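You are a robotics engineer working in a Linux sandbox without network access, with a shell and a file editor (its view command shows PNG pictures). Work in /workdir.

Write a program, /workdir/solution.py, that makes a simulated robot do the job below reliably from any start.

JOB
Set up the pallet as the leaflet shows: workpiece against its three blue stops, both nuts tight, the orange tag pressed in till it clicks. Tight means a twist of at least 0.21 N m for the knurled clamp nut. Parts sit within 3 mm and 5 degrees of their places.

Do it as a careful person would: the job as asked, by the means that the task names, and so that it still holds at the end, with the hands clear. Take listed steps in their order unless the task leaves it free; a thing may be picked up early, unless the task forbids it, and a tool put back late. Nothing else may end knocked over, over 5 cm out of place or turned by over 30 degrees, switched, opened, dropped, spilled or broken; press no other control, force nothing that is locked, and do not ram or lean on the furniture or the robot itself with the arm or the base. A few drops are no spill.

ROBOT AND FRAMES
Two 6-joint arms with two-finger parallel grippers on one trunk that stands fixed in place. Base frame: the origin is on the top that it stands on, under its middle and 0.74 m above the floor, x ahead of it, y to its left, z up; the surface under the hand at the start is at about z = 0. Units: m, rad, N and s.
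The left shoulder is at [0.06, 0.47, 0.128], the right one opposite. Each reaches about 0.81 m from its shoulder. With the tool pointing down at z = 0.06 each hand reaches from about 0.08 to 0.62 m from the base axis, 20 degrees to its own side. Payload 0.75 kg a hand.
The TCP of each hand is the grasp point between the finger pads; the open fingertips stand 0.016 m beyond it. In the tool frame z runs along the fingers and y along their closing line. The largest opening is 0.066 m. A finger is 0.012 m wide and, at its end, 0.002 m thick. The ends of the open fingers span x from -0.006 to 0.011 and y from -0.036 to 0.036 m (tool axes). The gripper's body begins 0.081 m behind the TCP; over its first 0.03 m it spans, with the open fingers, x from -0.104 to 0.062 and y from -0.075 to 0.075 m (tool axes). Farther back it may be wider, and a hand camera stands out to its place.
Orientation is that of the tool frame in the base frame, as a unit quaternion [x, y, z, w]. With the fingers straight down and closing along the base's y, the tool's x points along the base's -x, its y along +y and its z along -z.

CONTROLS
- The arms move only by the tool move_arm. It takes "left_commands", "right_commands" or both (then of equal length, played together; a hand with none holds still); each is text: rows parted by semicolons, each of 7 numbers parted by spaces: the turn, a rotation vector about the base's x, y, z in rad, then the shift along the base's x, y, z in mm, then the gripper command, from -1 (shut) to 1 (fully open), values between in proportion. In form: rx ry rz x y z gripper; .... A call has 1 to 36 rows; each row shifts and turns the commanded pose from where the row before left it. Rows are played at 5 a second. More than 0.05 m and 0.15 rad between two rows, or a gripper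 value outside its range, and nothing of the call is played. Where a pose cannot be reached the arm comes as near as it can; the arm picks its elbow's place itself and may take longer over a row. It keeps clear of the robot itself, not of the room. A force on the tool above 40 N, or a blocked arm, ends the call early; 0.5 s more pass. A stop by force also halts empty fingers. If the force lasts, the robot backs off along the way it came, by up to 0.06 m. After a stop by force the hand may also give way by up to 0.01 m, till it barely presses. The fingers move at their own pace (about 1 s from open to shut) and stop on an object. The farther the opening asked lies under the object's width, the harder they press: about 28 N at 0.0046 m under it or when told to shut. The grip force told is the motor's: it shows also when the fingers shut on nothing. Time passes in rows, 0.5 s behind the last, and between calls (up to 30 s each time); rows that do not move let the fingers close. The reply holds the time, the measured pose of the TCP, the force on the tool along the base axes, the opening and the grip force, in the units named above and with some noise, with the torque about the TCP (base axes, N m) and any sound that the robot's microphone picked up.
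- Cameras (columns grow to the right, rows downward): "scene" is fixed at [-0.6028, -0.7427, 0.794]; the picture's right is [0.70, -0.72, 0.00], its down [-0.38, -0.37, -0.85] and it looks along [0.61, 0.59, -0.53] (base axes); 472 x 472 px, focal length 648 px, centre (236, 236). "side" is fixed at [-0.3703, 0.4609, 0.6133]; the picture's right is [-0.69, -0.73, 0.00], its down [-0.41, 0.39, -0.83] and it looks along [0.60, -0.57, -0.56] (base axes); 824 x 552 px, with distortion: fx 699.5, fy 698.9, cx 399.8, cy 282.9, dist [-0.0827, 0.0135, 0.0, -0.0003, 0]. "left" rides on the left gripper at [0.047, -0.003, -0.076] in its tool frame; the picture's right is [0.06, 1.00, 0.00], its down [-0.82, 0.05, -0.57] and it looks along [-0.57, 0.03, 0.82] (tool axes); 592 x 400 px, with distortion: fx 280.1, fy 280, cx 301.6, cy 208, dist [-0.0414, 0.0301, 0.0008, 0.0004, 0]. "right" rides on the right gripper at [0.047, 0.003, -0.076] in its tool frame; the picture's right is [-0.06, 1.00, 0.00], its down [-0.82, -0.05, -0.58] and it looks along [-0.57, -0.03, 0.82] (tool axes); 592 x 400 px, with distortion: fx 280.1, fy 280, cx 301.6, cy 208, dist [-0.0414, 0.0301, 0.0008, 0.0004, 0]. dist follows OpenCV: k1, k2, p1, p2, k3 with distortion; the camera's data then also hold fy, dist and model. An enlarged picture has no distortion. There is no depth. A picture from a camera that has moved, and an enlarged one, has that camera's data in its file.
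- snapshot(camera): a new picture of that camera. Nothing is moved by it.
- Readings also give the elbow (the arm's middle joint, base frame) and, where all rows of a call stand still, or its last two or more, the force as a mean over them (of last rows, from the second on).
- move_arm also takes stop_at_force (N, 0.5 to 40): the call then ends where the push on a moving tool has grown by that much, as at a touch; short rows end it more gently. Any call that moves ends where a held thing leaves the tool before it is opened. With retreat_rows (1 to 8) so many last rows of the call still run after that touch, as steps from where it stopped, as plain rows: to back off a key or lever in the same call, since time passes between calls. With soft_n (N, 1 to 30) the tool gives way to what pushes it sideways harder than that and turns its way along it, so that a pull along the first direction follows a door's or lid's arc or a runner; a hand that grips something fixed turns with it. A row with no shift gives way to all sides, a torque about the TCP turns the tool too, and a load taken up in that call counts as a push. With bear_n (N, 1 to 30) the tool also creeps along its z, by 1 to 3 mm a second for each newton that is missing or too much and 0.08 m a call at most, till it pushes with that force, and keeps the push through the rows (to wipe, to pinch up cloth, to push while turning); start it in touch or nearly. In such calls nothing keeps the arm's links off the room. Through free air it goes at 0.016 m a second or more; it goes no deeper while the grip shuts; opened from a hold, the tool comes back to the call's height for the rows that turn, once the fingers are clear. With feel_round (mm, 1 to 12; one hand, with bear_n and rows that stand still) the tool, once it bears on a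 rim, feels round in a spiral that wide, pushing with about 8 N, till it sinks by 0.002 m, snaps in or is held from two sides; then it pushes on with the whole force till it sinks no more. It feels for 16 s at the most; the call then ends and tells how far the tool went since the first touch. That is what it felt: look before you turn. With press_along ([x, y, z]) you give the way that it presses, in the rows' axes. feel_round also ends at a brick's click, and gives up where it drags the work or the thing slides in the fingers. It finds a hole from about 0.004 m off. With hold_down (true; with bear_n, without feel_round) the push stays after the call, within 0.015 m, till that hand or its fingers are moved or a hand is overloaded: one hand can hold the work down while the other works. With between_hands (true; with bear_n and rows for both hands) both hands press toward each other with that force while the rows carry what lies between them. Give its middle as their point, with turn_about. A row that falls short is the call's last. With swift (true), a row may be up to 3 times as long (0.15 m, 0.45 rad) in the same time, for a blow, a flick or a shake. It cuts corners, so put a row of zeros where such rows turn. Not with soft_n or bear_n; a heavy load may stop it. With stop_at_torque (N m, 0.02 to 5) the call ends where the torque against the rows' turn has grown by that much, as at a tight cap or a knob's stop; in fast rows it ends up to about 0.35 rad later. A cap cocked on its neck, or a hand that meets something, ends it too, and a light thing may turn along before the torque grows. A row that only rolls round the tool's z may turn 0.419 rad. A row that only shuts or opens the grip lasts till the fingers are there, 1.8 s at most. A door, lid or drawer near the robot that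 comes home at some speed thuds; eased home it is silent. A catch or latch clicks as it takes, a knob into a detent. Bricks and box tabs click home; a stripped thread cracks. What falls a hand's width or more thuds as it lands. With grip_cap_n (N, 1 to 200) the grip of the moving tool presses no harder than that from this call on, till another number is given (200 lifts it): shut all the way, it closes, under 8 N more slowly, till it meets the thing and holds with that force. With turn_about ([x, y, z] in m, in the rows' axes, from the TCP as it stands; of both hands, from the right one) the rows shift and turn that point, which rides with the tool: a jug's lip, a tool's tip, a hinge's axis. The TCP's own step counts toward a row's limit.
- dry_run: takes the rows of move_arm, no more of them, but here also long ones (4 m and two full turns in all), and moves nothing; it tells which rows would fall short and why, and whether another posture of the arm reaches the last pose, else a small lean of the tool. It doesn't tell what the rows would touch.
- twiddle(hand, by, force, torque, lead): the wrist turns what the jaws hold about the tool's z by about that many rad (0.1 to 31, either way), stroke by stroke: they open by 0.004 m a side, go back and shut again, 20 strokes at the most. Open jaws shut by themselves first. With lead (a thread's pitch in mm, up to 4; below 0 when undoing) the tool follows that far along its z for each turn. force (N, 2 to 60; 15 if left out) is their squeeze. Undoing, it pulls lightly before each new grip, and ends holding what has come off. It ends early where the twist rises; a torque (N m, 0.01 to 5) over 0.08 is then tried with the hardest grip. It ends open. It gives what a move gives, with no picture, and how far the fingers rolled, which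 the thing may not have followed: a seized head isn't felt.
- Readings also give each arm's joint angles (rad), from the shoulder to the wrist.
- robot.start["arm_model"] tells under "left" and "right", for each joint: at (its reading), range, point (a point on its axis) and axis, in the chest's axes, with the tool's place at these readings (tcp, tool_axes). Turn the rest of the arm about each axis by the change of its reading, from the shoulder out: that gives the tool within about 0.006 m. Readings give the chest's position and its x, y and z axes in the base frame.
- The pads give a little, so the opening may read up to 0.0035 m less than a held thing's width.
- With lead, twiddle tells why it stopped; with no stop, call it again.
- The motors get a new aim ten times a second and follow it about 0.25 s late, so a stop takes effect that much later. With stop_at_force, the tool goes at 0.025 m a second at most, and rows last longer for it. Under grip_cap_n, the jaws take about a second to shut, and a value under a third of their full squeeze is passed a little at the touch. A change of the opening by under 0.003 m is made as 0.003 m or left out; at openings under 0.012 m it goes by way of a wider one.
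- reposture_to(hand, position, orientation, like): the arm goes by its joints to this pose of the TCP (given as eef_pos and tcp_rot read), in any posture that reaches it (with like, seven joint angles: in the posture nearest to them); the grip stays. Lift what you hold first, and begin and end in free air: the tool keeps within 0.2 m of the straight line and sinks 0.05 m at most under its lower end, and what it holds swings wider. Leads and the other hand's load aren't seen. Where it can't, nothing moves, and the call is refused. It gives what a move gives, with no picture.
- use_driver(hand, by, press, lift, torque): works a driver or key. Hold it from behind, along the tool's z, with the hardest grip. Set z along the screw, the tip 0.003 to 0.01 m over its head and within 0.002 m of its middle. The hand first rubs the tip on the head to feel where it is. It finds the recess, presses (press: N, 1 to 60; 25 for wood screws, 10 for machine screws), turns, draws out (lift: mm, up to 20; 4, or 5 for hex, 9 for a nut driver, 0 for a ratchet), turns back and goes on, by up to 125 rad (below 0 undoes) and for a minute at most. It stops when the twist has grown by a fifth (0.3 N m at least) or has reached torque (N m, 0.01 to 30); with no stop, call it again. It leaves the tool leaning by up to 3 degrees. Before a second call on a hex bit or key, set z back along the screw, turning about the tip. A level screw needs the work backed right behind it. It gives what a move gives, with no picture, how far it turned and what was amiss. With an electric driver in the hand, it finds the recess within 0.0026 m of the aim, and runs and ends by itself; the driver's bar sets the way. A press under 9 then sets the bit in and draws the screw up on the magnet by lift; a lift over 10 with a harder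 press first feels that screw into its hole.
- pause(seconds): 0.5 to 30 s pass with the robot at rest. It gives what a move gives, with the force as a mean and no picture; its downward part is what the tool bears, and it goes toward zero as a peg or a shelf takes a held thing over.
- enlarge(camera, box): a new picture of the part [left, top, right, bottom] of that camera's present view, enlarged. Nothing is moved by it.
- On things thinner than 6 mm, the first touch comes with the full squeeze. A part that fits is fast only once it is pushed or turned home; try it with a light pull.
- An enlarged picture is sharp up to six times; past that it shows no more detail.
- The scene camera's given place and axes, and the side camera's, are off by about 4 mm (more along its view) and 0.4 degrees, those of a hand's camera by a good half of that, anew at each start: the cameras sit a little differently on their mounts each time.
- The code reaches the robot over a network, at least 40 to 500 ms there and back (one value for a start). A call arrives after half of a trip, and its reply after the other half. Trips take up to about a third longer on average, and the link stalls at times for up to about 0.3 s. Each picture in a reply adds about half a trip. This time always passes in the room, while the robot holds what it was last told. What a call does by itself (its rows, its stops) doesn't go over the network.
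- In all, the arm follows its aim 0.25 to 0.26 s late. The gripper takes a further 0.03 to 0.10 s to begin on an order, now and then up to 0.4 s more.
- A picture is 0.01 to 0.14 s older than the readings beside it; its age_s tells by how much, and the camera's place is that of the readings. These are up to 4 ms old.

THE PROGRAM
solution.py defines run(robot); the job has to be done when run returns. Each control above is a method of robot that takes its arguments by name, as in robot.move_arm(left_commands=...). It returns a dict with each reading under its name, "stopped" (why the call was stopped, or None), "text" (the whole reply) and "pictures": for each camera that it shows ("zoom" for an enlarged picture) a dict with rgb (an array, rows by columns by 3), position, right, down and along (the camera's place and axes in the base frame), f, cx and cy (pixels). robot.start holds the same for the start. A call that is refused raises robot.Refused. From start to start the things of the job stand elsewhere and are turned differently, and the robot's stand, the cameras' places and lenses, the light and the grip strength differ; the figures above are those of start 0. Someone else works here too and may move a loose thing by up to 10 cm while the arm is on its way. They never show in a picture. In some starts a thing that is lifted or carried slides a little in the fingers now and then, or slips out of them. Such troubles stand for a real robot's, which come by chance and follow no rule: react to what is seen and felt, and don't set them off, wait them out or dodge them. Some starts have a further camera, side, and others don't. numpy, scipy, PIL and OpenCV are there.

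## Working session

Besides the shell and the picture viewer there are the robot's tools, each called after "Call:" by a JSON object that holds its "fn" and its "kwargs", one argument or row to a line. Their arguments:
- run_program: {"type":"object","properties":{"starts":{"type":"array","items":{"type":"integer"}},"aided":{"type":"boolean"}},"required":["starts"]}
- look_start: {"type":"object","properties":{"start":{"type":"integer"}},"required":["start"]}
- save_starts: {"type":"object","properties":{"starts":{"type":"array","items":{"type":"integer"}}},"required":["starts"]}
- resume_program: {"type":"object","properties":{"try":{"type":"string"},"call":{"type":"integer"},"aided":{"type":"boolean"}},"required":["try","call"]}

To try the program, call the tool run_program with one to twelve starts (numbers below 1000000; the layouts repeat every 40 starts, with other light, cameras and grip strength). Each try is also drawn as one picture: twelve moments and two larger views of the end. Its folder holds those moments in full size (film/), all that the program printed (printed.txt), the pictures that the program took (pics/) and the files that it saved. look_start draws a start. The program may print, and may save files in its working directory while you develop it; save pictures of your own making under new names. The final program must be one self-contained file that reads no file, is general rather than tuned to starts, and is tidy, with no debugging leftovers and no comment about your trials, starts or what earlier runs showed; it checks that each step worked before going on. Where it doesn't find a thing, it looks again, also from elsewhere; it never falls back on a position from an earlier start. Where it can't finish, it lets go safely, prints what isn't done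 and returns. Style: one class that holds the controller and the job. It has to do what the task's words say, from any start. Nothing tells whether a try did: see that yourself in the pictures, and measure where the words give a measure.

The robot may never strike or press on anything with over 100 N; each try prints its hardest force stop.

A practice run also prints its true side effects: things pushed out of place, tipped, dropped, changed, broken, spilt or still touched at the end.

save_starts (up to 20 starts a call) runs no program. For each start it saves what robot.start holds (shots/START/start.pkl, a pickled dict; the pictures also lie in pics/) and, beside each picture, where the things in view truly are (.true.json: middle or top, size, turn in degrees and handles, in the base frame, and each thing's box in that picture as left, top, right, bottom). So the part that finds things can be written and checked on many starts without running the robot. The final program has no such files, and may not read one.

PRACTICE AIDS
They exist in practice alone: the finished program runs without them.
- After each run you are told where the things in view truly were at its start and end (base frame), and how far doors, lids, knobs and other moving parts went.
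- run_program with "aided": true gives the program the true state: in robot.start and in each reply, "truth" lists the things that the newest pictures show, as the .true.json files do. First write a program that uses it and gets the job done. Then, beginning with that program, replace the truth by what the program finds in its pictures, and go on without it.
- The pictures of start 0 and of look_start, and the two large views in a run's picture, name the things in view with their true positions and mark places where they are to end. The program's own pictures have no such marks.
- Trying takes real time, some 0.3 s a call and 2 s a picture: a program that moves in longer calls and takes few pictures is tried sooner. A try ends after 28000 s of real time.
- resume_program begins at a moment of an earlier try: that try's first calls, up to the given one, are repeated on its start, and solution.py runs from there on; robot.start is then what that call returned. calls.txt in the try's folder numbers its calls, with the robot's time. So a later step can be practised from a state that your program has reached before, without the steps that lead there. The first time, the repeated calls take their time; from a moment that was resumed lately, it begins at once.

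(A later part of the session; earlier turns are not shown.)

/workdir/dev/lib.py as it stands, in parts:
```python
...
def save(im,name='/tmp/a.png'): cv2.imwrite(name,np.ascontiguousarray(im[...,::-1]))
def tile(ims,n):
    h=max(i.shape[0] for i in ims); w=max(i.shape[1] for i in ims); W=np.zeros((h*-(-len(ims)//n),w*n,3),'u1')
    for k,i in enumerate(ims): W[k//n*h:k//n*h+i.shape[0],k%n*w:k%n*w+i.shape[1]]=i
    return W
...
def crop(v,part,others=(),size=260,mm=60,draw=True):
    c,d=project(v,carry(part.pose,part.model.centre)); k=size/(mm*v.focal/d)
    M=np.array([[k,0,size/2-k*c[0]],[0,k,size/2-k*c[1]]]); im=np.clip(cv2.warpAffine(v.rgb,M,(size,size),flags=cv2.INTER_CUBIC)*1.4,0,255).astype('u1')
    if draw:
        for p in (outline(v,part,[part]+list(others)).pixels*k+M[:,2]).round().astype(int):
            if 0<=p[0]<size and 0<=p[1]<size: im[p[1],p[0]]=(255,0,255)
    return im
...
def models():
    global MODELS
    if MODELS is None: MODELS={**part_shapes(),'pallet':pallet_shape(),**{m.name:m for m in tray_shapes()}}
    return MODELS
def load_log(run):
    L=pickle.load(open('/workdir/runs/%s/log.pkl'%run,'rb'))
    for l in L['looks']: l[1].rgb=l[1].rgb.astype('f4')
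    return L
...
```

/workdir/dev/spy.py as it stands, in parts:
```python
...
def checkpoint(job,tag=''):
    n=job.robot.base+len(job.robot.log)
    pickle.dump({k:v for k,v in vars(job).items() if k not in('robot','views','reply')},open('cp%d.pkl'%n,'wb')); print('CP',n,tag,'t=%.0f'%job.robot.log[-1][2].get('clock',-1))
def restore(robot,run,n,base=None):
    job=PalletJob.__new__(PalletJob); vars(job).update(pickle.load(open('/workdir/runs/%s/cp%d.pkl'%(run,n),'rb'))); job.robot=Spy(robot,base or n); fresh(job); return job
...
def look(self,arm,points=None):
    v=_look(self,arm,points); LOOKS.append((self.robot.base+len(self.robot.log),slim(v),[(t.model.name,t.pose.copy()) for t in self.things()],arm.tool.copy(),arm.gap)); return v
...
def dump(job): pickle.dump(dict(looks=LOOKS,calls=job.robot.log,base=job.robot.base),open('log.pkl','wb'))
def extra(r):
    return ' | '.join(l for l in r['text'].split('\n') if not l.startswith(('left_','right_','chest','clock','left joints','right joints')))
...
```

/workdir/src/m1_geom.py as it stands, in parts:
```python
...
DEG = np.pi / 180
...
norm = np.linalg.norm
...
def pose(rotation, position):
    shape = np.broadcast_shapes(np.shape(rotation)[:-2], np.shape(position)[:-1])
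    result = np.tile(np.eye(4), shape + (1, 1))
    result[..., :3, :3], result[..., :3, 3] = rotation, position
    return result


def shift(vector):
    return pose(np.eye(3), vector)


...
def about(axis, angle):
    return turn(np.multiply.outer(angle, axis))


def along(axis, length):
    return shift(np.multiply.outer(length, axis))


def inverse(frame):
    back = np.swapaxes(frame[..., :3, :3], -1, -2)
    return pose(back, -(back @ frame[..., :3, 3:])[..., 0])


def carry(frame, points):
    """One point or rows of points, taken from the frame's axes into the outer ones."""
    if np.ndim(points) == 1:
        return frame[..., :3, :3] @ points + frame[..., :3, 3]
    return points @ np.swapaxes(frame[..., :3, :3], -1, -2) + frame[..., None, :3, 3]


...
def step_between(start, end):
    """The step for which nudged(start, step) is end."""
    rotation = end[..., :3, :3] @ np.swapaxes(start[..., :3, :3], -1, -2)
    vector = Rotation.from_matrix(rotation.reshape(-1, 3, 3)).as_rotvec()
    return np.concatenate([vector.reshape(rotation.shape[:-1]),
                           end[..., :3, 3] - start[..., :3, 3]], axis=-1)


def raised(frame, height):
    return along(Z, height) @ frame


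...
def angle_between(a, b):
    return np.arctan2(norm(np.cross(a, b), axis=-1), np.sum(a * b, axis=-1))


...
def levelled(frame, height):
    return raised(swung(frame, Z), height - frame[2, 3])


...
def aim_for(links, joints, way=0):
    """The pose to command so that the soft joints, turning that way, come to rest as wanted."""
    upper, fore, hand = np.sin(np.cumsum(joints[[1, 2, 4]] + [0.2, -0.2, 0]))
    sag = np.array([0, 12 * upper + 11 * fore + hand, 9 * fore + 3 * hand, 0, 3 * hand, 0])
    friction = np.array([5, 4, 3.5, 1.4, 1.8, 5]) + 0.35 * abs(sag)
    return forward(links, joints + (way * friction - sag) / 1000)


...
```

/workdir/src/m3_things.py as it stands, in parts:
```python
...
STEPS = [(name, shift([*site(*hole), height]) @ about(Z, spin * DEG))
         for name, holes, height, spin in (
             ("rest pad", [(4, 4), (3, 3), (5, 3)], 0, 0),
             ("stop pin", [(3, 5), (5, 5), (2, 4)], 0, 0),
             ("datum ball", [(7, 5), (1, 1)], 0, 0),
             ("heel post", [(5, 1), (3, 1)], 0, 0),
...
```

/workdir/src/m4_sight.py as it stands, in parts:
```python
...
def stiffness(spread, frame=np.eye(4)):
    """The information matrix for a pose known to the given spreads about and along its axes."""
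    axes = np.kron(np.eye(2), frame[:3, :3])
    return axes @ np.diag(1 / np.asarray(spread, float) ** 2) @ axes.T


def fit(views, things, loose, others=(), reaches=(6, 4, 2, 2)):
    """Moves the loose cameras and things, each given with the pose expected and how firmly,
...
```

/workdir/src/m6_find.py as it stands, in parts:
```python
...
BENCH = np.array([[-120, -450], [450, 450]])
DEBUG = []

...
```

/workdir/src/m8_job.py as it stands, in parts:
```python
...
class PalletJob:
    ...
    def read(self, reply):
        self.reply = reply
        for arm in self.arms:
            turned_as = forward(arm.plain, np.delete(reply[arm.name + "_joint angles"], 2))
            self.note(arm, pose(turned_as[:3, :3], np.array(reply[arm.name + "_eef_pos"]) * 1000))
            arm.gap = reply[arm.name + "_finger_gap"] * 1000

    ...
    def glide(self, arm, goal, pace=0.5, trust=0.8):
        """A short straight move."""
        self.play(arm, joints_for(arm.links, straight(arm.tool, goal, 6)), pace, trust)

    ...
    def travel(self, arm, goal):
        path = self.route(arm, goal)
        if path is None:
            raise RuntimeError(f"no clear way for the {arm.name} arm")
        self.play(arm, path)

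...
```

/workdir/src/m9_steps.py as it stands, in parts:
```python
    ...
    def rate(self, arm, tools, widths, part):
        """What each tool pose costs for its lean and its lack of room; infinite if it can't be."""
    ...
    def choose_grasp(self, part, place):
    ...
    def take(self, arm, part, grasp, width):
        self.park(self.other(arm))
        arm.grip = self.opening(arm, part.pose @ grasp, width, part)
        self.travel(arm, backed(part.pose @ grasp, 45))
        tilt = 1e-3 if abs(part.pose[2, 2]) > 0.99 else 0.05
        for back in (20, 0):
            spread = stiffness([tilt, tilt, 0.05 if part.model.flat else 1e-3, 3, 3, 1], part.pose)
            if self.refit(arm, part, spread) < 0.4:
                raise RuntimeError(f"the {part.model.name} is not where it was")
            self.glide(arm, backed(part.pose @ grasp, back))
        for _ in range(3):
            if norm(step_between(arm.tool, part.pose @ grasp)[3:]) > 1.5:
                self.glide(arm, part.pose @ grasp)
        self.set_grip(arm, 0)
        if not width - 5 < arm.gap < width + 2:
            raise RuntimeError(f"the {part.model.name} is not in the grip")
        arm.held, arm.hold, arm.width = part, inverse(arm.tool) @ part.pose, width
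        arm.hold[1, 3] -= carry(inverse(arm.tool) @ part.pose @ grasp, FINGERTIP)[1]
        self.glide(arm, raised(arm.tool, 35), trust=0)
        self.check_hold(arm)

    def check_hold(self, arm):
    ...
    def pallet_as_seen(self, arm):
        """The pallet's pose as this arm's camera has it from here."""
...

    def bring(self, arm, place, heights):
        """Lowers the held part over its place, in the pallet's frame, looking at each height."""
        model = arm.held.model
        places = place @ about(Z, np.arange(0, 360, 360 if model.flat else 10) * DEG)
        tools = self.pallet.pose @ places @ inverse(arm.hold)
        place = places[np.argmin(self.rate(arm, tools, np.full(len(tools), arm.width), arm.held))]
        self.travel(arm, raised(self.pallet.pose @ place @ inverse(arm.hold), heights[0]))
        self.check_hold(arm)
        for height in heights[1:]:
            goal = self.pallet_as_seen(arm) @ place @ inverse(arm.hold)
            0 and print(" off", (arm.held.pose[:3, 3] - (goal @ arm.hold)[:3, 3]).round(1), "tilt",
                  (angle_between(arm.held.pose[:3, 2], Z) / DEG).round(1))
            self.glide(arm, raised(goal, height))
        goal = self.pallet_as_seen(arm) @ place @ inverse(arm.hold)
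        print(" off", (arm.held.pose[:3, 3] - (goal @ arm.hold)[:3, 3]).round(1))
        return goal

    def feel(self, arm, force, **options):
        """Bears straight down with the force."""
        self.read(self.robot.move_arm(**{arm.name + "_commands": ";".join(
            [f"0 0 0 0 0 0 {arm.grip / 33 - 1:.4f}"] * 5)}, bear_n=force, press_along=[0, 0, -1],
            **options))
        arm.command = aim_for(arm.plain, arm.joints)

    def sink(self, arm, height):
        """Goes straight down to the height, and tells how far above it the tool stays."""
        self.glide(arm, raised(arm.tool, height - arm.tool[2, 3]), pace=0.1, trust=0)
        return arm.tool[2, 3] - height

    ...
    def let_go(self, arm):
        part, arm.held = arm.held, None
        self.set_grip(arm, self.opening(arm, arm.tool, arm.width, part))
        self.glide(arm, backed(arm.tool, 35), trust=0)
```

```bash
cd /workdir; cat dev/lib.py dev/spy.py dev/t1.py dev/t2.py dev/mk.sh dev/fake.py dev/d1.py
```

```text
import glob,pickle,json,sys,time
exec(compile(''.join(open(_f).read() for _f in sorted(glob.glob('/workdir/src/m*.py'))),'/workdir/solution.py','exec'))
np.set_printoptions(precision=2,suppress=True,linewidth=200)
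sys.path.insert(0,'/workdir/dev')
from truth import truth
def load_pic(path):
    c=json.load(open(path+'.json')); c['rgb']=cv2.imread(path+'.png')[...,::-1].copy(); return c
def true_pose(t,model):
    z=np.vstack([p.corners for p in model.pieces]); mid=(z.min(0)+z.max(0))/2
    return shift(np.array(t['centre'])*1000)@about(Z,t['yaw']*DEG)@about(X,t['tilt']*DEG)@shift(-mid)
def overlay(view,things,others=(),scale=1,box=None,gain=1.3):
    im=np.clip(view.rgb*gain,0,255).astype('u1'); x0,y0,x1,y1=box or (0,0,im.shape[1],im.shape[0])
    im=cv2.resize(im[y0:y1,x0:x1],None,fx=scale,fy=scale,interpolation=cv2.INTER_CUBIC)
    for t in things:
        l=outline(view,t,list(things)+list(others))
        for p in ((l.pixels-[x0,y0]+.5)*scale-.5).round().astype(int):
            if 0<=p[0]<im.shape[1] and 0<=p[1]<im.shape[0]: im[p[1],p[0]]=(255,0,255)
    return im
def save(im,name='/tmp/a.png'): cv2.imwrite(name,np.ascontiguousarray(im[...,::-1]))
def tile(ims,n):
    h=max(i.shape[0] for i in ims); w=max(i.shape[1] for i in ims); W=np.zeros((h*-(-len(ims)//n),w*n,3),'u1')
    for k,i in enumerate(ims): W[k//n*h:k//n*h+i.shape[0],k%n*w:k%n*w+i.shape[1]]=i
    return W
PAL=np.array([(40,110,80),(220,200,150),(200,200,220),(100,100,110),(0,0,0),(0,60,255),(255,0,0),(0,255,0),(255,128,0),(150,100,0),(255,0,255),(70,0,70)],'u1')
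ARMS={n:linkage(m) for n,m in(('left',-1),('right',1))}
def true_pallet(s):
    t=[t for t in truth(s) if 'pallet' in t['name']][0]
    return shift([t['centre'][0]*1000,t['centre'][1]*1000,24])@about(Z,t['yaw']*DEG)
def old_views(s,run='011'):
    L=[d for k,d in pickle.load(open('/workdir/runs/%s_start%d/log.pkl'%(run,s),'rb')) if k=='pic']; out=[]
    for h in ARMS:
        D=[d for d in L if d['h']==h]
        if not D: continue
        cast=np.median([table_colour(d['pic']['rgb'])/table_colour(d['pic']['rgb'])[1] for d in D if not d['box']],0)/TABLE_TINT*100
        for d in D:
            v=view_of(d['pic'],cast); v.d=d; v.given=v.pose; v.labels[covered(v,d['reading'],hand_shape(66).pieces[:4],.015)]=HIDDEN; out.append(v)
    return out
NAME={'aluminium workpiece':'workpiece','strap clamp':'strap','thick washer':'washer'}
COUNT={'workpiece':1,'strap':2,'stop pin':3,'rest pad':3,'datum ball':2,'tag':1,'heel post':2,'nut':2,'washer':2}
def load_run(run,s):
    L=pickle.load(open('/workdir/runs/%s_start%d/log.pkl'%(run,s),'rb'))
    for v in L['views']:
        hid=v.labels==HIDDEN; v.rgb=v.rgb.astype('f4'); v.labels=colour_labels(v.rgb); v.labels[hid]=HIDDEN
    return L

def cal_views(s):
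    D=[d for d in pickle.load(open('/workdir/dev/cal.pkl','rb')) if d['s']==s]; arms={}
    for h in ARMS:
        g=[d for d in D if d['h']==h]; lens=inverse(g[0]['reading'])@g[0]['given']
        arms[h]=Record(links=ARMS[h],lens=lens,sightings=[(joints_for(ARMS[h],d['given']@inverse(lens)),d['cam'],np.linalg.cholesky(np.linalg.inv(3*np.linalg.inv(d['I'])+np.diag([.0005**2]*3+[.3**2]*3))).T) for d in g])
    calibrate(list(arms.values()),False); V=old_views(s)
    for v in V:
        a=arms[v.d['h']]; v.pose=forward(a.links,joints_for(ARMS[v.d['h']],v.given@inverse(a.lens)))@a.links.mount@a.lens
    return V
def crop(v,part,others=(),size=260,mm=60,draw=True):
    c,d=project(v,carry(part.pose,part.model.centre)); k=size/(mm*v.focal/d)
    M=np.array([[k,0,size/2-k*c[0]],[0,k,size/2-k*c[1]]]); im=np.clip(cv2.warpAffine(v.rgb,M,(size,size),flags=cv2.INTER_CUBIC)*1.4,0,255).astype('u1')
    if draw:
        for p in (outline(v,part,[part]+list(others)).pixels*k+M[:,2]).round().astype(int):
            if 0<=p[0]<size and 0<=p[1]<size: im[p[1],p[0]]=(255,0,255)
    return im
MODELS=None
def models():
    global MODELS
    if MODELS is None: MODELS={**part_shapes(),'pallet':pallet_shape(),**{m.name:m for m in tray_shapes()}}
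    return MODELS
def load_log(run):
    L=pickle.load(open('/workdir/runs/%s/log.pkl'%run,'rb'))
    for l in L['looks']: l[1].rgb=l[1].rgb.astype('f4')
    return L
def show_looks(run,calls,n=3,scale=1,nxt=True,only=None,out='/tmp/a.png'):
    """looks at these call numbers, with the things as believed at the next look (nxt) or at this one"""
    L=load_log(run)['looks']; ims=[]
    for k,l in enumerate(L):
        if l[0] in calls:
            T=[Record(model=models()[nm],pose=p) for nm,p in l[2] if nm in models() and (only is None or nm in only)]
            im=overlay(l[1],T if only!=[] else [],gain=1.4); im=cv2.resize(im,None,fx=scale,fy=scale,interpolation=cv2.INTER_AREA); cv2.putText(im,str(l[0]),(5,20),0,.6,(255,255,0),2); ims.append(im)
    save(tile(ims,n),out)
def show_calls(run,a,b):
    L=load_log(run)
    for k,(n,kw,r) in enumerate(L['calls'],L['base']+1):
        if a<=k<=b and 'clock' in r:
            h='left' if 'left_commands' in kw or kw.get('hand')=='left' else 'right'
            rows=np.array([x.split() for x in kw.get(h+'_commands','0 0 0 0 0 0 0').split(';')],float)
            print(k,n,h[0],len(rows),'d',rows[:,3:6].sum(0).round(1),'pos',(np.array(r[h+'_eef_pos'])*1000).round(1),'F',r[h+'_ft_force'],'gap %.1f'%(r[h+'_finger_gap']*1000),r['stopped'] or '')
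def show_fit(run,calls,name,n=4,size=330,mm=60,out='/tmp/a.png',ret=False):
    """crops round the named part, drawn as believed at the next look (carried along with the tool if held)"""
    L=load_log(run)['looks']; ims=[]
    for k,l in enumerate(L):
        if l[0] in calls:
            def near(l): return min(range(len(l[2])),key=lambda i:norm(l[2][i][1][:3,3]-l[3][:3,3])+1e6*(l[2][i][0]!=name))
            i=near(l); p=l[2][i][1]
            if k+1<len(L) and len(L[k+1][2])==len(l[2]):
                p=L[k+1][2][i][1]
                if abs(L[k+1][4]-l[4])<1 and norm(inverse(l[3])@l[2][i][1]-inverse(L[k+1][3])@p)<8: p=l[3]@inverse(L[k+1][3])@p
                elif abs(L[k+1][4]-l[4])>1: p=l[2][i][1]
            im=crop(l[1],Record(model=models()[name],pose=p),size=size,mm=mm); cv2.putText(im,str(l[0]),(5,20),0,.6,(255,255,0),2); ims.append(im)
    if ret: return ims
    save(tile(ims,n),out)


import pickle, time, os
class Spy:
    """Development only: logs every call and reply."""
    def __init__(s, robot, base=0):
        s.robot, s.log, s.start, s.Refused, s.base = robot, [], robot.start, robot.Refused, base
    def __getattr__(s, name):
        def call(**kw):
            r = getattr(s.robot, name)(**kw)
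            s.log.append((name, kw, {a:b for a,b in r.items() if a!='pictures'}))
            for l in r.get('text','').split('\n'):
                if 'leant' in l or 'sound' in l or 'heard' in l: print('  !!',s.base+len(s.log),l)
            return r
        return call
def slim(v):
    return Record(**{k:(x.name if k=='arm' else np.clip(x,0,255).round().astype('u1') if k=='rgb' else x) for k,x in vars(v).items()})
def checkpoint(job,tag=''):
    n=job.robot.base+len(job.robot.log)
    pickle.dump({k:v for k,v in vars(job).items() if k not in('robot','views','reply')},open('cp%d.pkl'%n,'wb')); print('CP',n,tag,'t=%.0f'%job.robot.log[-1][2].get('clock',-1))
def restore(robot,run,n,base=None):
    job=PalletJob.__new__(PalletJob); vars(job).update(pickle.load(open('/workdir/runs/%s/cp%d.pkl'%(run,n),'rb'))); job.robot=Spy(robot,base or n); fresh(job); return job
LOOKS=[]
_look=PalletJob.look
def look(self,arm,points=None):
    v=_look(self,arm,points); LOOKS.append((self.robot.base+len(self.robot.log),slim(v),[(t.model.name,t.pose.copy()) for t in self.things()],arm.tool.copy(),arm.gap)); return v
PalletJob.look=look
def dump(job): pickle.dump(dict(looks=LOOKS,calls=job.robot.log,base=job.robot.base),open('log.pkl','wb'))
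def extra(r):
    return ' | '.join(l for l in r['text'].split('\n') if not l.startswith(('left_','right_','chest','clock','left joints','right joints')))
np.set_printoptions(precision=2,suppress=True,linewidth=200)
def fresh(job):
    job.models=part_shapes(); job.pallet.model=job.pallet_model=pallet_shape()
    for p in job.parts: p.model=job.models[p.model.name]
ENTRY={'workpiece':0,'strap':32,'washer':20,'nut':15}
def step(job,k):
    name,place=STEPS[k]
    part=[p for p in job.parts if p.model.name==name and not getattr(p,'done',0)][0]
    arm,g,w=job.choose_grasp(part,job.pallet.pose@place)
    job.take(arm,part,g,w); print(name,arm.name,'gap %.1f'%arm.gap,'hold err',step_between(inverse(g),arm.hold)*[57,57,57,1,1,1],'sup %.2f'%part.support)
    e=ENTRY.get(name,12)
    goal=job.bring(arm,place,np.array((33,16,8,3))+e)
    if name in('workpiece','nut','tag'): checkpoint(job,'above '+name); job.goal=goal; return arm,part,goal
    job.enter(arm,goal[2,3]+e); print(' down',job.sink(arm,goal[2,3]).round(1),job.reply[arm.name+'_ft_force'])
    job.let_go(arm); part.done=1; part.pose=job.pallet.pose@place
    s=job.refit(arm,part,stiffness([.01,.01,.03 if part.model.flat else 1e-3,3,3,3],part.pose)); print(' seated',(inverse(job.pallet_as_seen(arm)@place)@part.pose)[:3,3].round(1),'%.2f'%s); checkpoint(job,'done %d'%k)
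def st(job,arm,tag): print(tag,'t%.0f'%job.reply['clock'],carry(inverse(job.pallet.pose),arm.tool[:3,3]).round(1),job.reply[arm.name+'_ft_force'],job.reply[arm.name+'_ft_torque'],'gap %.1f'%arm.gap,extra(job.reply))
def run(robot):
    job=restore(robot,'019_start15',347); job.robot.base=365; job.read(job.robot.pause(seconds=.5)); arm=job.arms[1]; arm.command=forward(arm.plain,arm.joints+SAG)
    try:
        part=[p for p in job.parts if p.model.name=='strap' and not getattr(p,'done',0)][0]; part.done=1; part.pose=job.pallet.pose@STEPS[12][1]
        for k in range(13,16): r=step(job,k)
        arm,part,goal=r; job.enter(arm,goal[2,3]+15); st(job,arm,'entered'); job.look(arm,carry(part.pose,part.model.points)); checkpoint(job,'nut on')
    finally: dump(job)
#!/bin/bash
# usage: mk.sh extra.py ...   -> solution.py
cd /workdir; cat src/m*.py "$@" > solution.py; python3 -c "import ast;ast.parse(open('solution.py').read())"
# a stand-in robot for catching plain coding errors: follows commands exactly, returns the start pictures
import pickle,sys,time
src=open('/workdir/solution.py').read(); exec(compile(src,'solution.py','exec'))
class Fake:
    Refused=ValueError
    def __init__(s,n):
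        s.start=pickle.load(open('/workdir/shots/%d/start.pkl'%n,'rb')); s.r=dict(s.start); s.cmd={}; s.lens={}; s.rows=0
        for h,m in(('left',-1),('right',1)):
            s.cmd[h]=tool_pose(np.array(s.r[h+'_eef_pos'])*1000+8*Z,0); s.lens[h]=inverse(forward(linkage(m),np.delete(s.r[h+'_joint angles'],2)))@camera_of(s.r['pictures'][h])
    def move_arm(s,**k):
        for h,m in(('left',-1),('right',1)):
            if h+'_commands' in k:
                for row in k[h+'_commands'].split(';'):
                    v=np.array(row.split(),float); s.cmd[h]=nudged(s.cmd[h],v[:6]); s.rows+=1
                q=joints_for(linkage(m),s.cmd[h])-SAG; s.r[h+'_joint angles']=np.insert(q,2,0); s.r[h+'_eef_pos']=forward(linkage(m),q)[:3,3]/1000; s.r[h+'_finger_gap']=(v[6]+1)*.033
        return dict(s.r)
    def snapshot(s,camera):
        p=dict(s.start['pictures'][camera]); T=forward(linkage(-1 if camera=='left' else 1),np.delete(s.r[camera+'_joint angles'],2))@s.lens[camera]
        p.update(position=T[:3,3]/1000,right=T[:3,0],down=T[:3,1],along=T[:3,2]); return {'pictures':{camera:p,'zoom':p}}
    def enlarge(s,camera,box): return s.snapshot(camera)
import os; os.chdir('/tmp')
for n in map(int,sys.argv[1:]):
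    f=Fake(n); t=time.time()
    try: run(f)
    except AttributeError as e: print(e)
    print(n,'rows',f.rows,'cpu',round(time.time()-t,1))
exec(open('/workdir/dev/lib.py').read())
S=part_shapes(); P=pallet_shape(); TR=tray_shapes(); LF=leaflet_shape(); out={}
run=sys.argv[1]
for s in map(int,sys.argv[2:]):
    L=load_run(run,s); V=L['views']; pal=Record(model=P,pose=L['pallet']); t0=time.time()
    trays=[find_tray(m,k,V) for m,k in zip(TR,(1,-1))]; leaf=find_board(LF,V,shift(grid([320,360],[-40,0,40],[0])),20); t1=time.time()
    DEBUG.clear(); parts=find_parts([m for n,m in S.items() for _ in range(COUNT[n])],V,[pal,leaf]+trays+robot_body()); t2=time.time()
    W=true_pallet(s)@inverse(pal.pose)
    miss=[n for n in COUNT for _ in range(COUNT[n]-sum(p.model.name==n for p in parts))]
    print('==',s,'t %.1f %.1f'%(t1-t0,t2-t1),'missing',miss,end=' ')
    T=[t for t in truth(s) if 'pallet' not in t['name']]
    for p in sorted(DEBUG,key=lambda p:p.model.name):
        F=W@p.pose; c=carry(F,p.model.centre); tilt=angle_between(F[:3,2],Z)/DEG
        m=[t for t in T if NAME.get(t['name'],t['name'])==p.model.name and norm(np.array(t['centre'])*1000-c)<20]
        if not p.ok and p.model.name not in miss: continue
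        if m:
            G=true_pose(m[0],p.model)@about(Z,np.pi/2*(p.model.name=='strap')); k=0 if p.model.flat else 2
            e,a=norm(np.array(m[0]['centre'])*1000-c),angle_between(G[:3,k],F[:3,k])/DEG
            if p.ok and e<3 and a<8: continue
            d='e%.1f/%d T%d'%(e,a,m[0]['tilt'])
        else: d='(%d,%d,%d)T%d'%(*c,tilt)
        print('%s%s %s a%.2f s%.2f'%('' if p.ok else 'x',p.model.name[:5],d,p.agreement,p.support),end=' | ')
    print()
    pickle.dump([(t.model.name,t.pose) for t in [pal,leaf]+trays+parts],open('/tmp/found_%d.pkl'%s,'wb'))
```

View /workdir/start0/pics/000_scene.png

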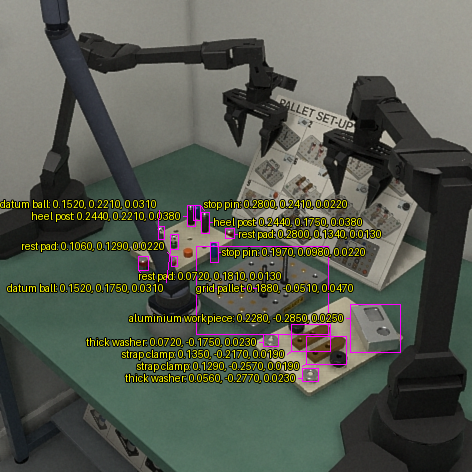

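```bash
cd /workdir; ls shots/3 shots/3/pics; ls runs/008_start0/pics runs/007_start1/pics runs/006_start2/pics runs/002_start1/pics| head -80; cat dev/truth.py
```

```text
shots/3:
pics
start.pkl

shots/3/pics:
000_left.json
000_left.png
000_left.true.json
000_right.json
000_right.png
000_right.true.json
000_scene.json
000_scene.png
000_scene.true.json
000_side.json
000_side.png
000_side.true.json
runs/002_start1/pics:
000_left.json
000_left.png
000_right.json
000_right.png
000_scene.json
000_scene.png
000_side.json
000_side.png

runs/006_start2/pics:
000_left.json
000_left.png
000_right.json
000_right.png
000_scene.json
000_scene.png
000_side.json
000_side.png
006_right.json
006_right.png
009_right.json
009_right.png
010_zoom.json
010_zoom.png
014_right.json
014_right.png
017_right.json
017_right.png
021_right.json
021_right.png
024_right.json
024_right.png
028_right.json
028_right.png
031_right.json
031_right.png
035_right.json
035_right.png
036_zoom.json
036_zoom.png
039_right.json
039_right.png
040_zoom.json
040_zoom.png
046_left.json
046_left.png
050_left.json
050_left.png
053_left.json
053_left.png
057_left.json
057_left.png
060_left.json
060_left.png
064_left.json
064_left.png
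067_left.json
067_left.png
071_left.json
071_left.png
072_zoom.json
072_zoom.png

runs/007_start1/pics:
000_left.json
000_left.png
000_right.json
000_right.png
000_scene.json
000_scene.png
000_side.json
000_side.png

runs/008_start0/pics:
000_left.json
000_left.png
000_right.json
000_right.png
000_scene.json
import json,glob
def truth(n):
    T={}
    for f in glob.glob('/workdir/shots/%d/pics/*.true.json'%(n%40)):
        for t in json.load(open(f))['things']: T[(t['name'],tuple(t['centre']))]=t
    return list(T.values())
if __name__=='__main__':
    for n in range(40):
        T=truth(n)
        print(n,len(T),' '.join('%s:T%d(%d,%d)'%(t['name'].split()[0],t['tilt'],t['centre'][0]*1000,t['centre'][1]*1000) for t in T if t['tilt']>3), '| W',' '.join('%d,%d,%d'%tuple(1000*c for c in t['centre']) for t in T if 'washer' in t['name']))
```

```bash
cd /workdir; rm -f /tmp/a.png; python3 - <<'E'
import cv2,numpy as np
ims=[]
for s in (3,14):
    row=[]
    for c in('left','right'):
        ims.append(cv2.imread(f'shots/{s}/pics/000_{c}.png'))
cv2.imwrite('/tmp/a.png',np.vstack([np.hstack(ims[:2]),np.hstack(ims[2:])]))
E
python3 -c "
import json;d=json.load(open('/workdir/shots/3/pics/000_scene.true.json'));print(d.keys());print([ (k,v) for k,v in d.items() if k!='things']);print(d['things'][0])"; ls /tmp/*.png | head -50
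```

```text
dict_keys(['time_s', 'things'])
[('time_s', 0.0)]
{'name': 'grid pallet', 'centre': [0.145, -0.04, 0.047], 'size': [0.22, 0.16, 0.094], 'yaw': -90.0, 'tilt': 0, 'foot_top_z': [0.0, 0.095], 'box': [166, 204, 295, 320]}
/tmp/a.png
/tmp/b.png
/tmp/c.png
```

View /tmp/a.png

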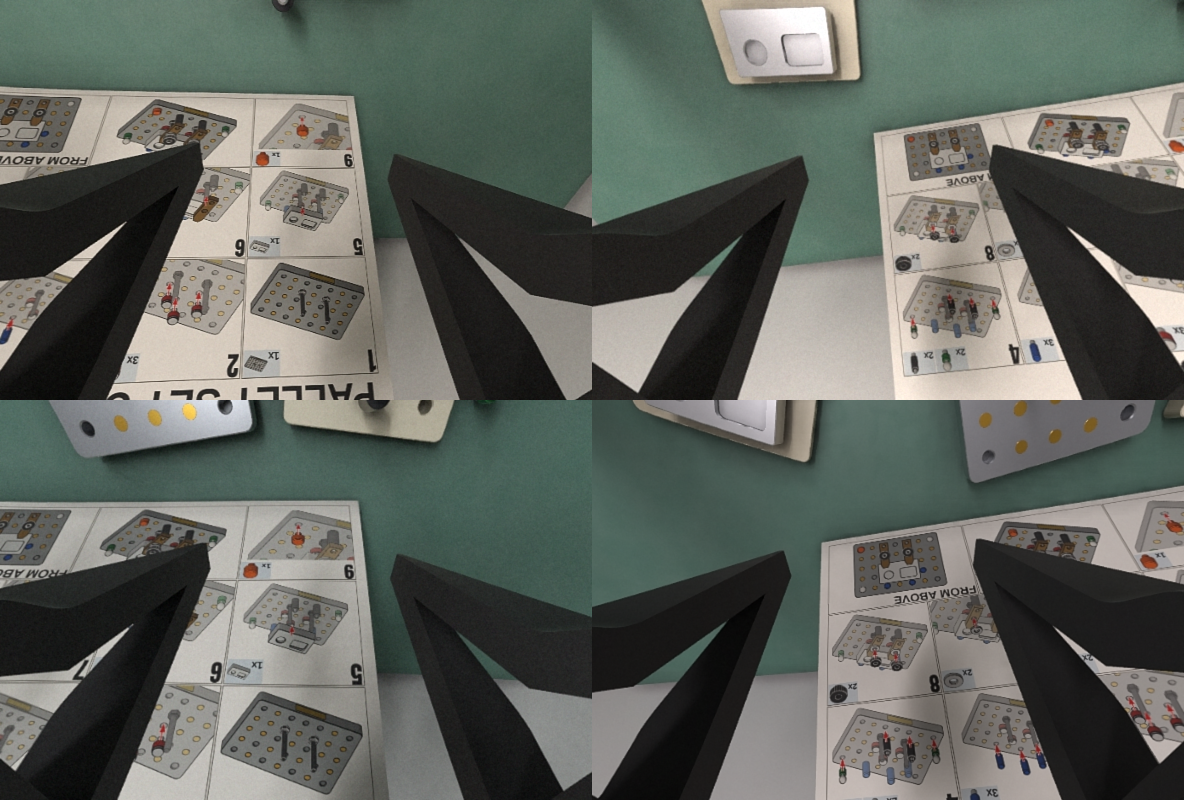

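```bash
cd /workdir; rm -f /tmp/a.png; python3 - <<'E'
import cv2,numpy as np
ims=[]
t=cv2.imread('shots/14/pics/000_right.png')[125:205,255:360]
for s in range(40):
    im=cv2.imread(f'shots/{s}/pics/000_right.png'); best=None
    for k in (.85,1,1.15):
      for a in (-10,0,10):
        M=cv2.getRotationMatrix2D((296,200),a,k); w=cv2.warpAffine(im,M,(592,400))
        r=cv2.matchTemplate(cv2.cvtColor(w,6),cv2.cvtColor(t,6),cv2.TM_CCOEFF_NORMED); _,m,_,l=cv2.minMaxLoc(r)
        if best is None or m>best[0]: best=(m,w[l[1]:l[1]+80,l[0]:l[0]+105])
    c=cv2.resize(best[1],None,fx=1.6,fy=1.6,interpolation=cv2.INTER_CUBIC); c=np.clip(c*(200/np.percentile(c,90)),0,255).astype('u1'); cv2.putText(c,str(s),(2,12),0,.45,(0,0,255),1); ims.append(c)
cv2.imwrite('/tmp/a.png',np.vstack([np.hstack(ims[i:i+8]) for i in range(0,40,8)]))
E
```

```text
(no output)
```

View /tmp/a.png

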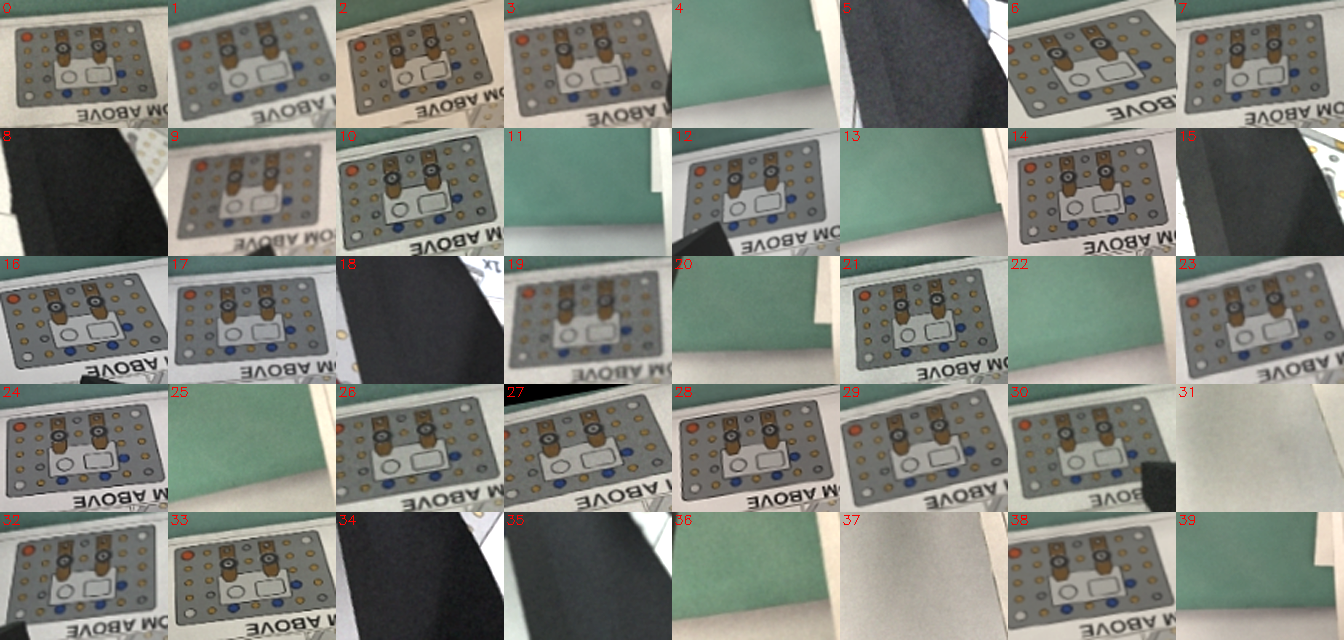

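```bash
cd /workdir; python3 dev/truth.py | cut -c1-230; cat dev/b2.py | head -30
```

```text
0 16  | W 72,-175,23 56,-277,23
1 16 heel:T90(237,287) | W 96,-212,23 71,-313,23
2 16 stop:T90(245,72) heel:T90(310,226) | W 106,-195,23 93,-299,23
3 16 stop:T47(186,89) | W 96,-207,23 84,-310,23
4 16 rest:T180(26,123) stop:T90(238,81) | W 76,-206,23 60,-309,23
5 16 rest:T90(52,145) heel:T90(308,227) datum:T90(211,91) | W 23,-208,23 20,-312,23
6 16 rest:T180(286,57) | W 70,-224,23 87,-326,23
7 16 rest:T180(30,224) rest:T180(27,118) stop:T90(146,271) | W 110,-195,23 88,-297,23
8 16 rest:T180(77,293) rest:T90(108,84) | W 109,-200,23 98,-303,23
9 16  | W 70,-204,23 57,-308,23
10 16  | W 38,-227,23 43,-331,23
11 16 rest:T180(248,50) | W 81,-206,23 82,-310,23
12 16 rest:T180(30,176) stop:T90(245,73) heel:T90(306,208) | W 106,-205,23 82,-306,23
13 16 stop:T90(255,77) | W 29,-202,23 36,-306,23
14 16  | W 86,-190,23 48,-287,23
15 16  | W 50,-213,23 39,-316,23
16 16  | W 83,-231,23 101,-333,23
17 16 rest:T90(99,86) stop:T90(247,75) | W 98,-200,23 99,-304,23
18 16 rest:T67(10,118) stop:T90(235,275) stop:T90(249,83) | W 110,-202,23 103,-306,23
19 16 heel:T90(265,282) | W 83,-192,23 75,-296,23
20 16  | W 89,-226,23 101,-330,23
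21 16 stop:T90(229,107) | W 84,-234,23 104,-336,23
22 16 datum:T90(240,58) | W 84,-224,23 93,-328,23
23 16 rest:T180(253,68) datum:T90(136,275) | W 56,-205,23 43,-308,23
24 16 rest:T90(110,90) heel:T90(311,240) | W 99,-208,23 80,-310,23
25 16 stop:T90(305,242) | W 12,-217,23 18,-321,23
26 16 rest:T180(25,119) datum:T90(297,233) | W 21,-199,23 23,-303,23
27 16 stop:T90(244,73) | W 72,-209,23 54,-311,23
28 16 stop:T90(238,77) heel:T90(309,203) | W 44,-214,23 38,-318,23
29 16 rest:T90(32,174) | W 100,-226,23 88,-329,23
30 16 rest:T180(27,173) | W 93,-219,23 97,-323,23
31 16 rest:T90(212,85) stop:T90(260,68) | W 90,-222,23 99,-326,23
32 16 stop:T47(192,89) heel:T90(242,66) | W 74,-216,23 62,-320,23
33 16 rest:T180(271,295) rest:T180(258,47) | W 36,-206,23 23,-309,23
34 16  | W 66,-211,23 63,-315,23
35 16 rest:T90(109,84) | W 81,-192,23 81,-296,23
36 16 rest:T90(107,87) | W 19,-215,23 29,-318,23
37 16  | W 49,-204,23 43,-307,23
38 16 rest:T180(30,165) | W 80,-195,23 62,-298,23
39 16 rest:T67(101,91) | W 90,-203,23 61,-303,23
import sys; __name__='x'; exec(open('/workdir/dev/b1.py').read())
for run,ks in (('018_start15',(207,210,212,214)),('018_start10',(201,204,206,208))):
    for m in track(run):
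        if m.k in ks: print(m.k,m.q,m.R[:3,3].round(),'|',' | '.join(l for l in m.r['text'].split('\n') if not l.startswith(('left_','right_','chest','clock'))))
# per-epoch offset of the command
for run in ('018_start10','018_start15','018_start0'):
    T=[m for m in track(run) if m.h=='left']; prev=None
    for ep in range(T[-1].ep+1):
        M=[m for m in T if m.ep==ep]; start=M[0].path[0]
        G=[m for m in M if len(m.rows)>=4 and abs(m.F).max()<2.2 and 'bear_n' not in m.kw and m.q[2]>.8]
        def res(d):
            r=[]
            for m in G:
                rel=m.path[-1][:3,:3]@start[:3,:3].T
                C=pose(rel@turn(d[:3]/1000)[:3,:3]@start[:3,:3],m.path[-1][:3,3]+d[3:])
                way=np.sign(m.qc[-1]-m.qc[-4]); ok=abs(m.q-m.q0)>.015
                r.append(((joints_for(ARMS['left'],C)-m.q-SAG-way*SLACK)*1000*ok))
            return np.ravel(r)
        if len(G)>3:
            s=least_squares(res,np.zeros(6),loss='soft_l1',f_scale=3); r=s.fun.reshape(-1,6)
            print(run[4:],ep,len(G),'delta',s.x.round(),'old cmd-reading',(step_between(prev.R,prev.path[-1])*[1e3,1e3,1e3,1,1,1]).round() if prev else '','rms',np.sqrt((r**2).sum(0)/(r!=0).sum(0)).round())
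        prev=M[-1]
```

```bash
cd /workdir; python3 - <<'E'
import re
p='src/m9_steps.py'; s=open(p).read()
a=s.index('    def bring('); b=s.index('    def feel(')
s=s[:a]+'''    def settle(self, arm, goal, slack=0.6):
        """Shifts the tool to the goal's position, without turning it."""
        for _ in range(6):
            miss = goal[:3, 3] - arm.tool[:3, 3]
            MISS.append(miss.round(1))
            if norm(miss * [1, 1, 0.4]) < slack:
                break
            self.glide(arm, shift(miss) @ arm.tool)

    def bring(self, arm, place, rim):
        """Lowers the held part till it hovers over the rim that it meets so far above its place."""
        model = arm.held.model
        places = place @ about(Z, np.arange(0, 360, 360 if model.flat else 10) * DEG)
        tools = self.pallet.pose @ places @ inverse(arm.hold)
        place = places[np.argmin(self.rate(arm, tools, np.full(len(tools), arm.width), arm.held))]
        self.travel(arm, raised(self.pallet.pose @ place @ inverse(arm.hold), rim + 33))
        self.check_hold(arm)
        self.glide(arm, raised(self.pallet_as_seen(arm) @ place @ inverse(arm.hold), rim + 12))
        for height in (6, 3):
            seat = self.pallet_as_seen(arm) @ place
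            goal = shift(seat[:3, 3] - carry(arm.held.pose, -rim * Z * (rim == 12)) - rim * Z * (rim == 12)) @ arm.tool
            self.settle(arm, raised(goal, rim + height), height / 5)
        print(' tilt', (angle_between(arm.held.pose[:3, 2], Z) / DEG).round(1), *MISS); MISS.clear()
        return goal

'''+s[b:]
s=s.replace('''        for _ in range(3):
            if norm(step_between(arm.tool, part.pose @ grasp)[3:]) > 1.5:
                self.glide(arm, part.pose @ grasp)
''','''        self.settle(arm, part.pose @ grasp, 0.8)
        print(' take', *MISS); MISS.clear()
''')
s=s.replace("3, 3, 1], part.pose)","3, 3, 0.02], part.pose)")
open(p,'w').write(s)
p='src/m6_find.py'; s=open(p).read(); s=s.replace("DEBUG = []","DEBUG, MISS = [], []"); open(p,'w').write(s)
E
cat > dev/t2.py <<'E'
def st(job,arm,tag): print(tag,'t%.0f'%job.reply['clock'],carry(inverse(job.pallet.pose),arm.tool[:3,3]).round(1),job.reply[arm.name+'_ft_force'],job.reply[arm.name+'_ft_torque'],'gap %.1f'%arm.gap,extra(job.reply))
def fetch(job,k,e):
    name,place=STEPS[k]
    part=[p for p in job.parts if p.model.name==name and not getattr(p,'done',0)][0]
    print(name,part.pose[:3,3].round(1))
    if name=='washer': part.pose=levelled(part.pose,21)
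    arm,g,w=job.choose_grasp(part,job.pallet.pose@place)
    if name=='nut': g=g@along(X,2)
    job.take(arm,part,g,w); print(name,arm.name,'gap %.1f'%arm.gap,'hold err',step_between(inverse(g),arm.hold)*[57,57,57,1,1,1],'sup %.2f'%part.support)
    return arm,part,job.bring(arm,place,e)
def run(robot):
    job=restore(robot,'019_start15',347); job.robot.base=365; job.read(job.robot.pause(seconds=.5))
    for arm in job.arms: arm.command=aim_for(arm.plain,arm.joints)
    try:
        part=[p for p in job.parts if p.model.name=='strap' and not getattr(p,'done',0)][0]; part.done=1; part.pose=job.pallet.pose@STEPS[12][1]
        for k in (13,14):
            arm,part,goal=fetch(job,k,20); s=job.sink(arm,goal[2,3]+15); print(' short',s.round(1)); job.look(arm,carry(part.pose,part.model.points))
            if s>2.5: checkpoint(job,'stuck'); return
            job.sink(arm,goal[2,3]+6); job.let_go(arm); part.done=1; part.pose=job.pallet.pose@STEPS[k][1]; job.look(arm,carry(part.pose,part.model.points)); checkpoint(job,'washer')
        arm,part,goal=fetch(job,15,15); checkpoint(job,'above nut'); s=job.sink(arm,goal[2,3]+9); st(job,arm,'short %.1f'%s); job.look(arm,carry(part.pose,part.model.points)); checkpoint(job,'nut on')
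    finally: dump(job)
E
dev/mk.sh dev/spy.py dev/t2.py
```

```text
(no output)
```

Call:
{"fn": "resume_program", "kwargs": {
  "try": "020_start15",
  "call": 365
}}

```text
start 15: the program crashed; ended at 507 s after 3 calls; force stops 0; side effects: none; picture: runs/022_start15/film.png
truly, at the start (base frame, m): grid pallet middle [0.145, -0.04, 0.047], turned -90.0 degrees; rest pad middle [0.106, 0.221, 0.022], turned -90.0 degrees; rest pad middle [0.106, 0.175, 0.022], turned -90.0 degrees; rest pad middle [0.106, 0.129, 0.022], turned -90.0 degrees; stop pin middle [0.278, 0.171, 0.022], turned -34.0 degrees; stop pin middle [0.198, 0.175, 0.031], turned -90.0 degrees; stop pin middle [0.198, 0.129, 0.031], turned -90.0 degrees; heel post middle [0.244, 0.221, 0.038], turned -90.0 degrees; heel post middle [0.244, 0.175, 0.038], turned -90.0 degrees; datum ball middle [0.16, 0.254, 0.022], turned -75.0 degrees; datum ball middle [0.152, 0.175, 0.031], turned -90.0 degrees; aluminium workpiece middle [0.206, -0.318, 0.025], turned -102.0 degrees; strap clamp middle [0.115, -0.252, 0.019], turned -96.0 degrees; thick washer middle [0.05, -0.213, 0.023], turned -96.0 degrees; strap clamp middle [0.111, -0.292, 0.019], turned -96.0 degrees; thick washer middle [0.039, -0.316, 0.023], turned -96.0 degrees
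truly, at the end (base frame, m): grid pallet middle [0.145, -0.04, 0.047], turned -90.0 degrees; rest pad middle [0.145, -0.07, 0.026], turned 140.0 degrees; rest pad middle [0.145, -0.01, 0.026], turned 20.0 degrees; stop pin middle [0.206, -0.07, 0.035], turned -33.0 degrees; stop pin middle [0.206, -0.01, 0.035], turned 68.0 degrees; stop pin middle [0.175, 0.02, 0.035], turned 33.0 degrees; heel post middle [0.085, -0.07, 0.042], turned 142.0 degrees; heel post middle [0.085, -0.01, 0.042], turned -7.0 degrees; datum ball middle [0.085, 0.05, 0.035], turned -100.0 degrees; datum ball middle [0.262, -0.048, 0.008], turned 95.0 degrees; aluminium workpiece middle [0.169, -0.037, 0.051], turned -90.0 degrees; strap clamp middle [0.114, -0.071, 0.069], turned -90.0 degrees; thick washer middle [0.05, -0.213, 0.023], turned -96.0 degrees; strap clamp middle [0.114, -0.01, 0.069], turned -90.0 degrees; thick washer middle [0.039, -0.316, 0.023], turned -96.0 degrees; knurled clamp nut middle [0.17, -0.203, 0.022], turned 50.0 degrees
washer [  53.5 -212.    22.6]
Traceback (most recent call last):
  File "solution.py", line 1383, in run
    arm,part,goal=fetch(job,k,20); s=job.sink(arm,goal[2,3]+15); print(' short',s.round(1)); job.look(arm,carry(part.pose,part.model.points))
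                  ~~~~~^^^^^^^^^^
  File "solution.py", line 1375, in fetch
    job.take(arm,part,g,w); print(name,arm.name,'gap %.1f'%arm.gap,'hold err',step_between(inverse(g),arm.hold)*[57,57,57,1,1,1],'sup %.2f'%part.support)
    ~~~~~~~~^^^^^^^^^^^^^^
  File "solution.py", line 1253, in take
    raise RuntimeError(f"the {part.model.name} is not where it was")
RuntimeError: the washer is not where it was
```

```bash
cd /workdir; rm -f /tmp/a.png; cat > /tmp/v.py <<'E'
exec(open('/workdir/dev/lib.py').read())
L=load_log('022_start15')['looks']; l=L[-1]; v=l[1]
p=[p for n,p in l[2] if n=='washer'][0]; part=Record(model=models()['washer'],pose=p)
ims=[crop(v,part,size=400,mm=45,draw=False),crop(v,part,size=400,mm=45)]
spread=stiffness([1e-3,1e-3,1e-3,3,3,.02],p)
fit([v],[part],[(part,p,spread)],[],(16,8,4)); fit([v],[part],[(part,p,spread)],[],(3,2,2)); print(part.support,part.pose[:3,3],p[:3,3])
ims.append(crop(v,part,size=400,mm=45)); save(tile(ims,3))
E
python3 /tmp/v.py
```

```text
0.28340165549560253 [  53.1  -212.15   21.  ] [  53.53 -212.     21.  ]
```

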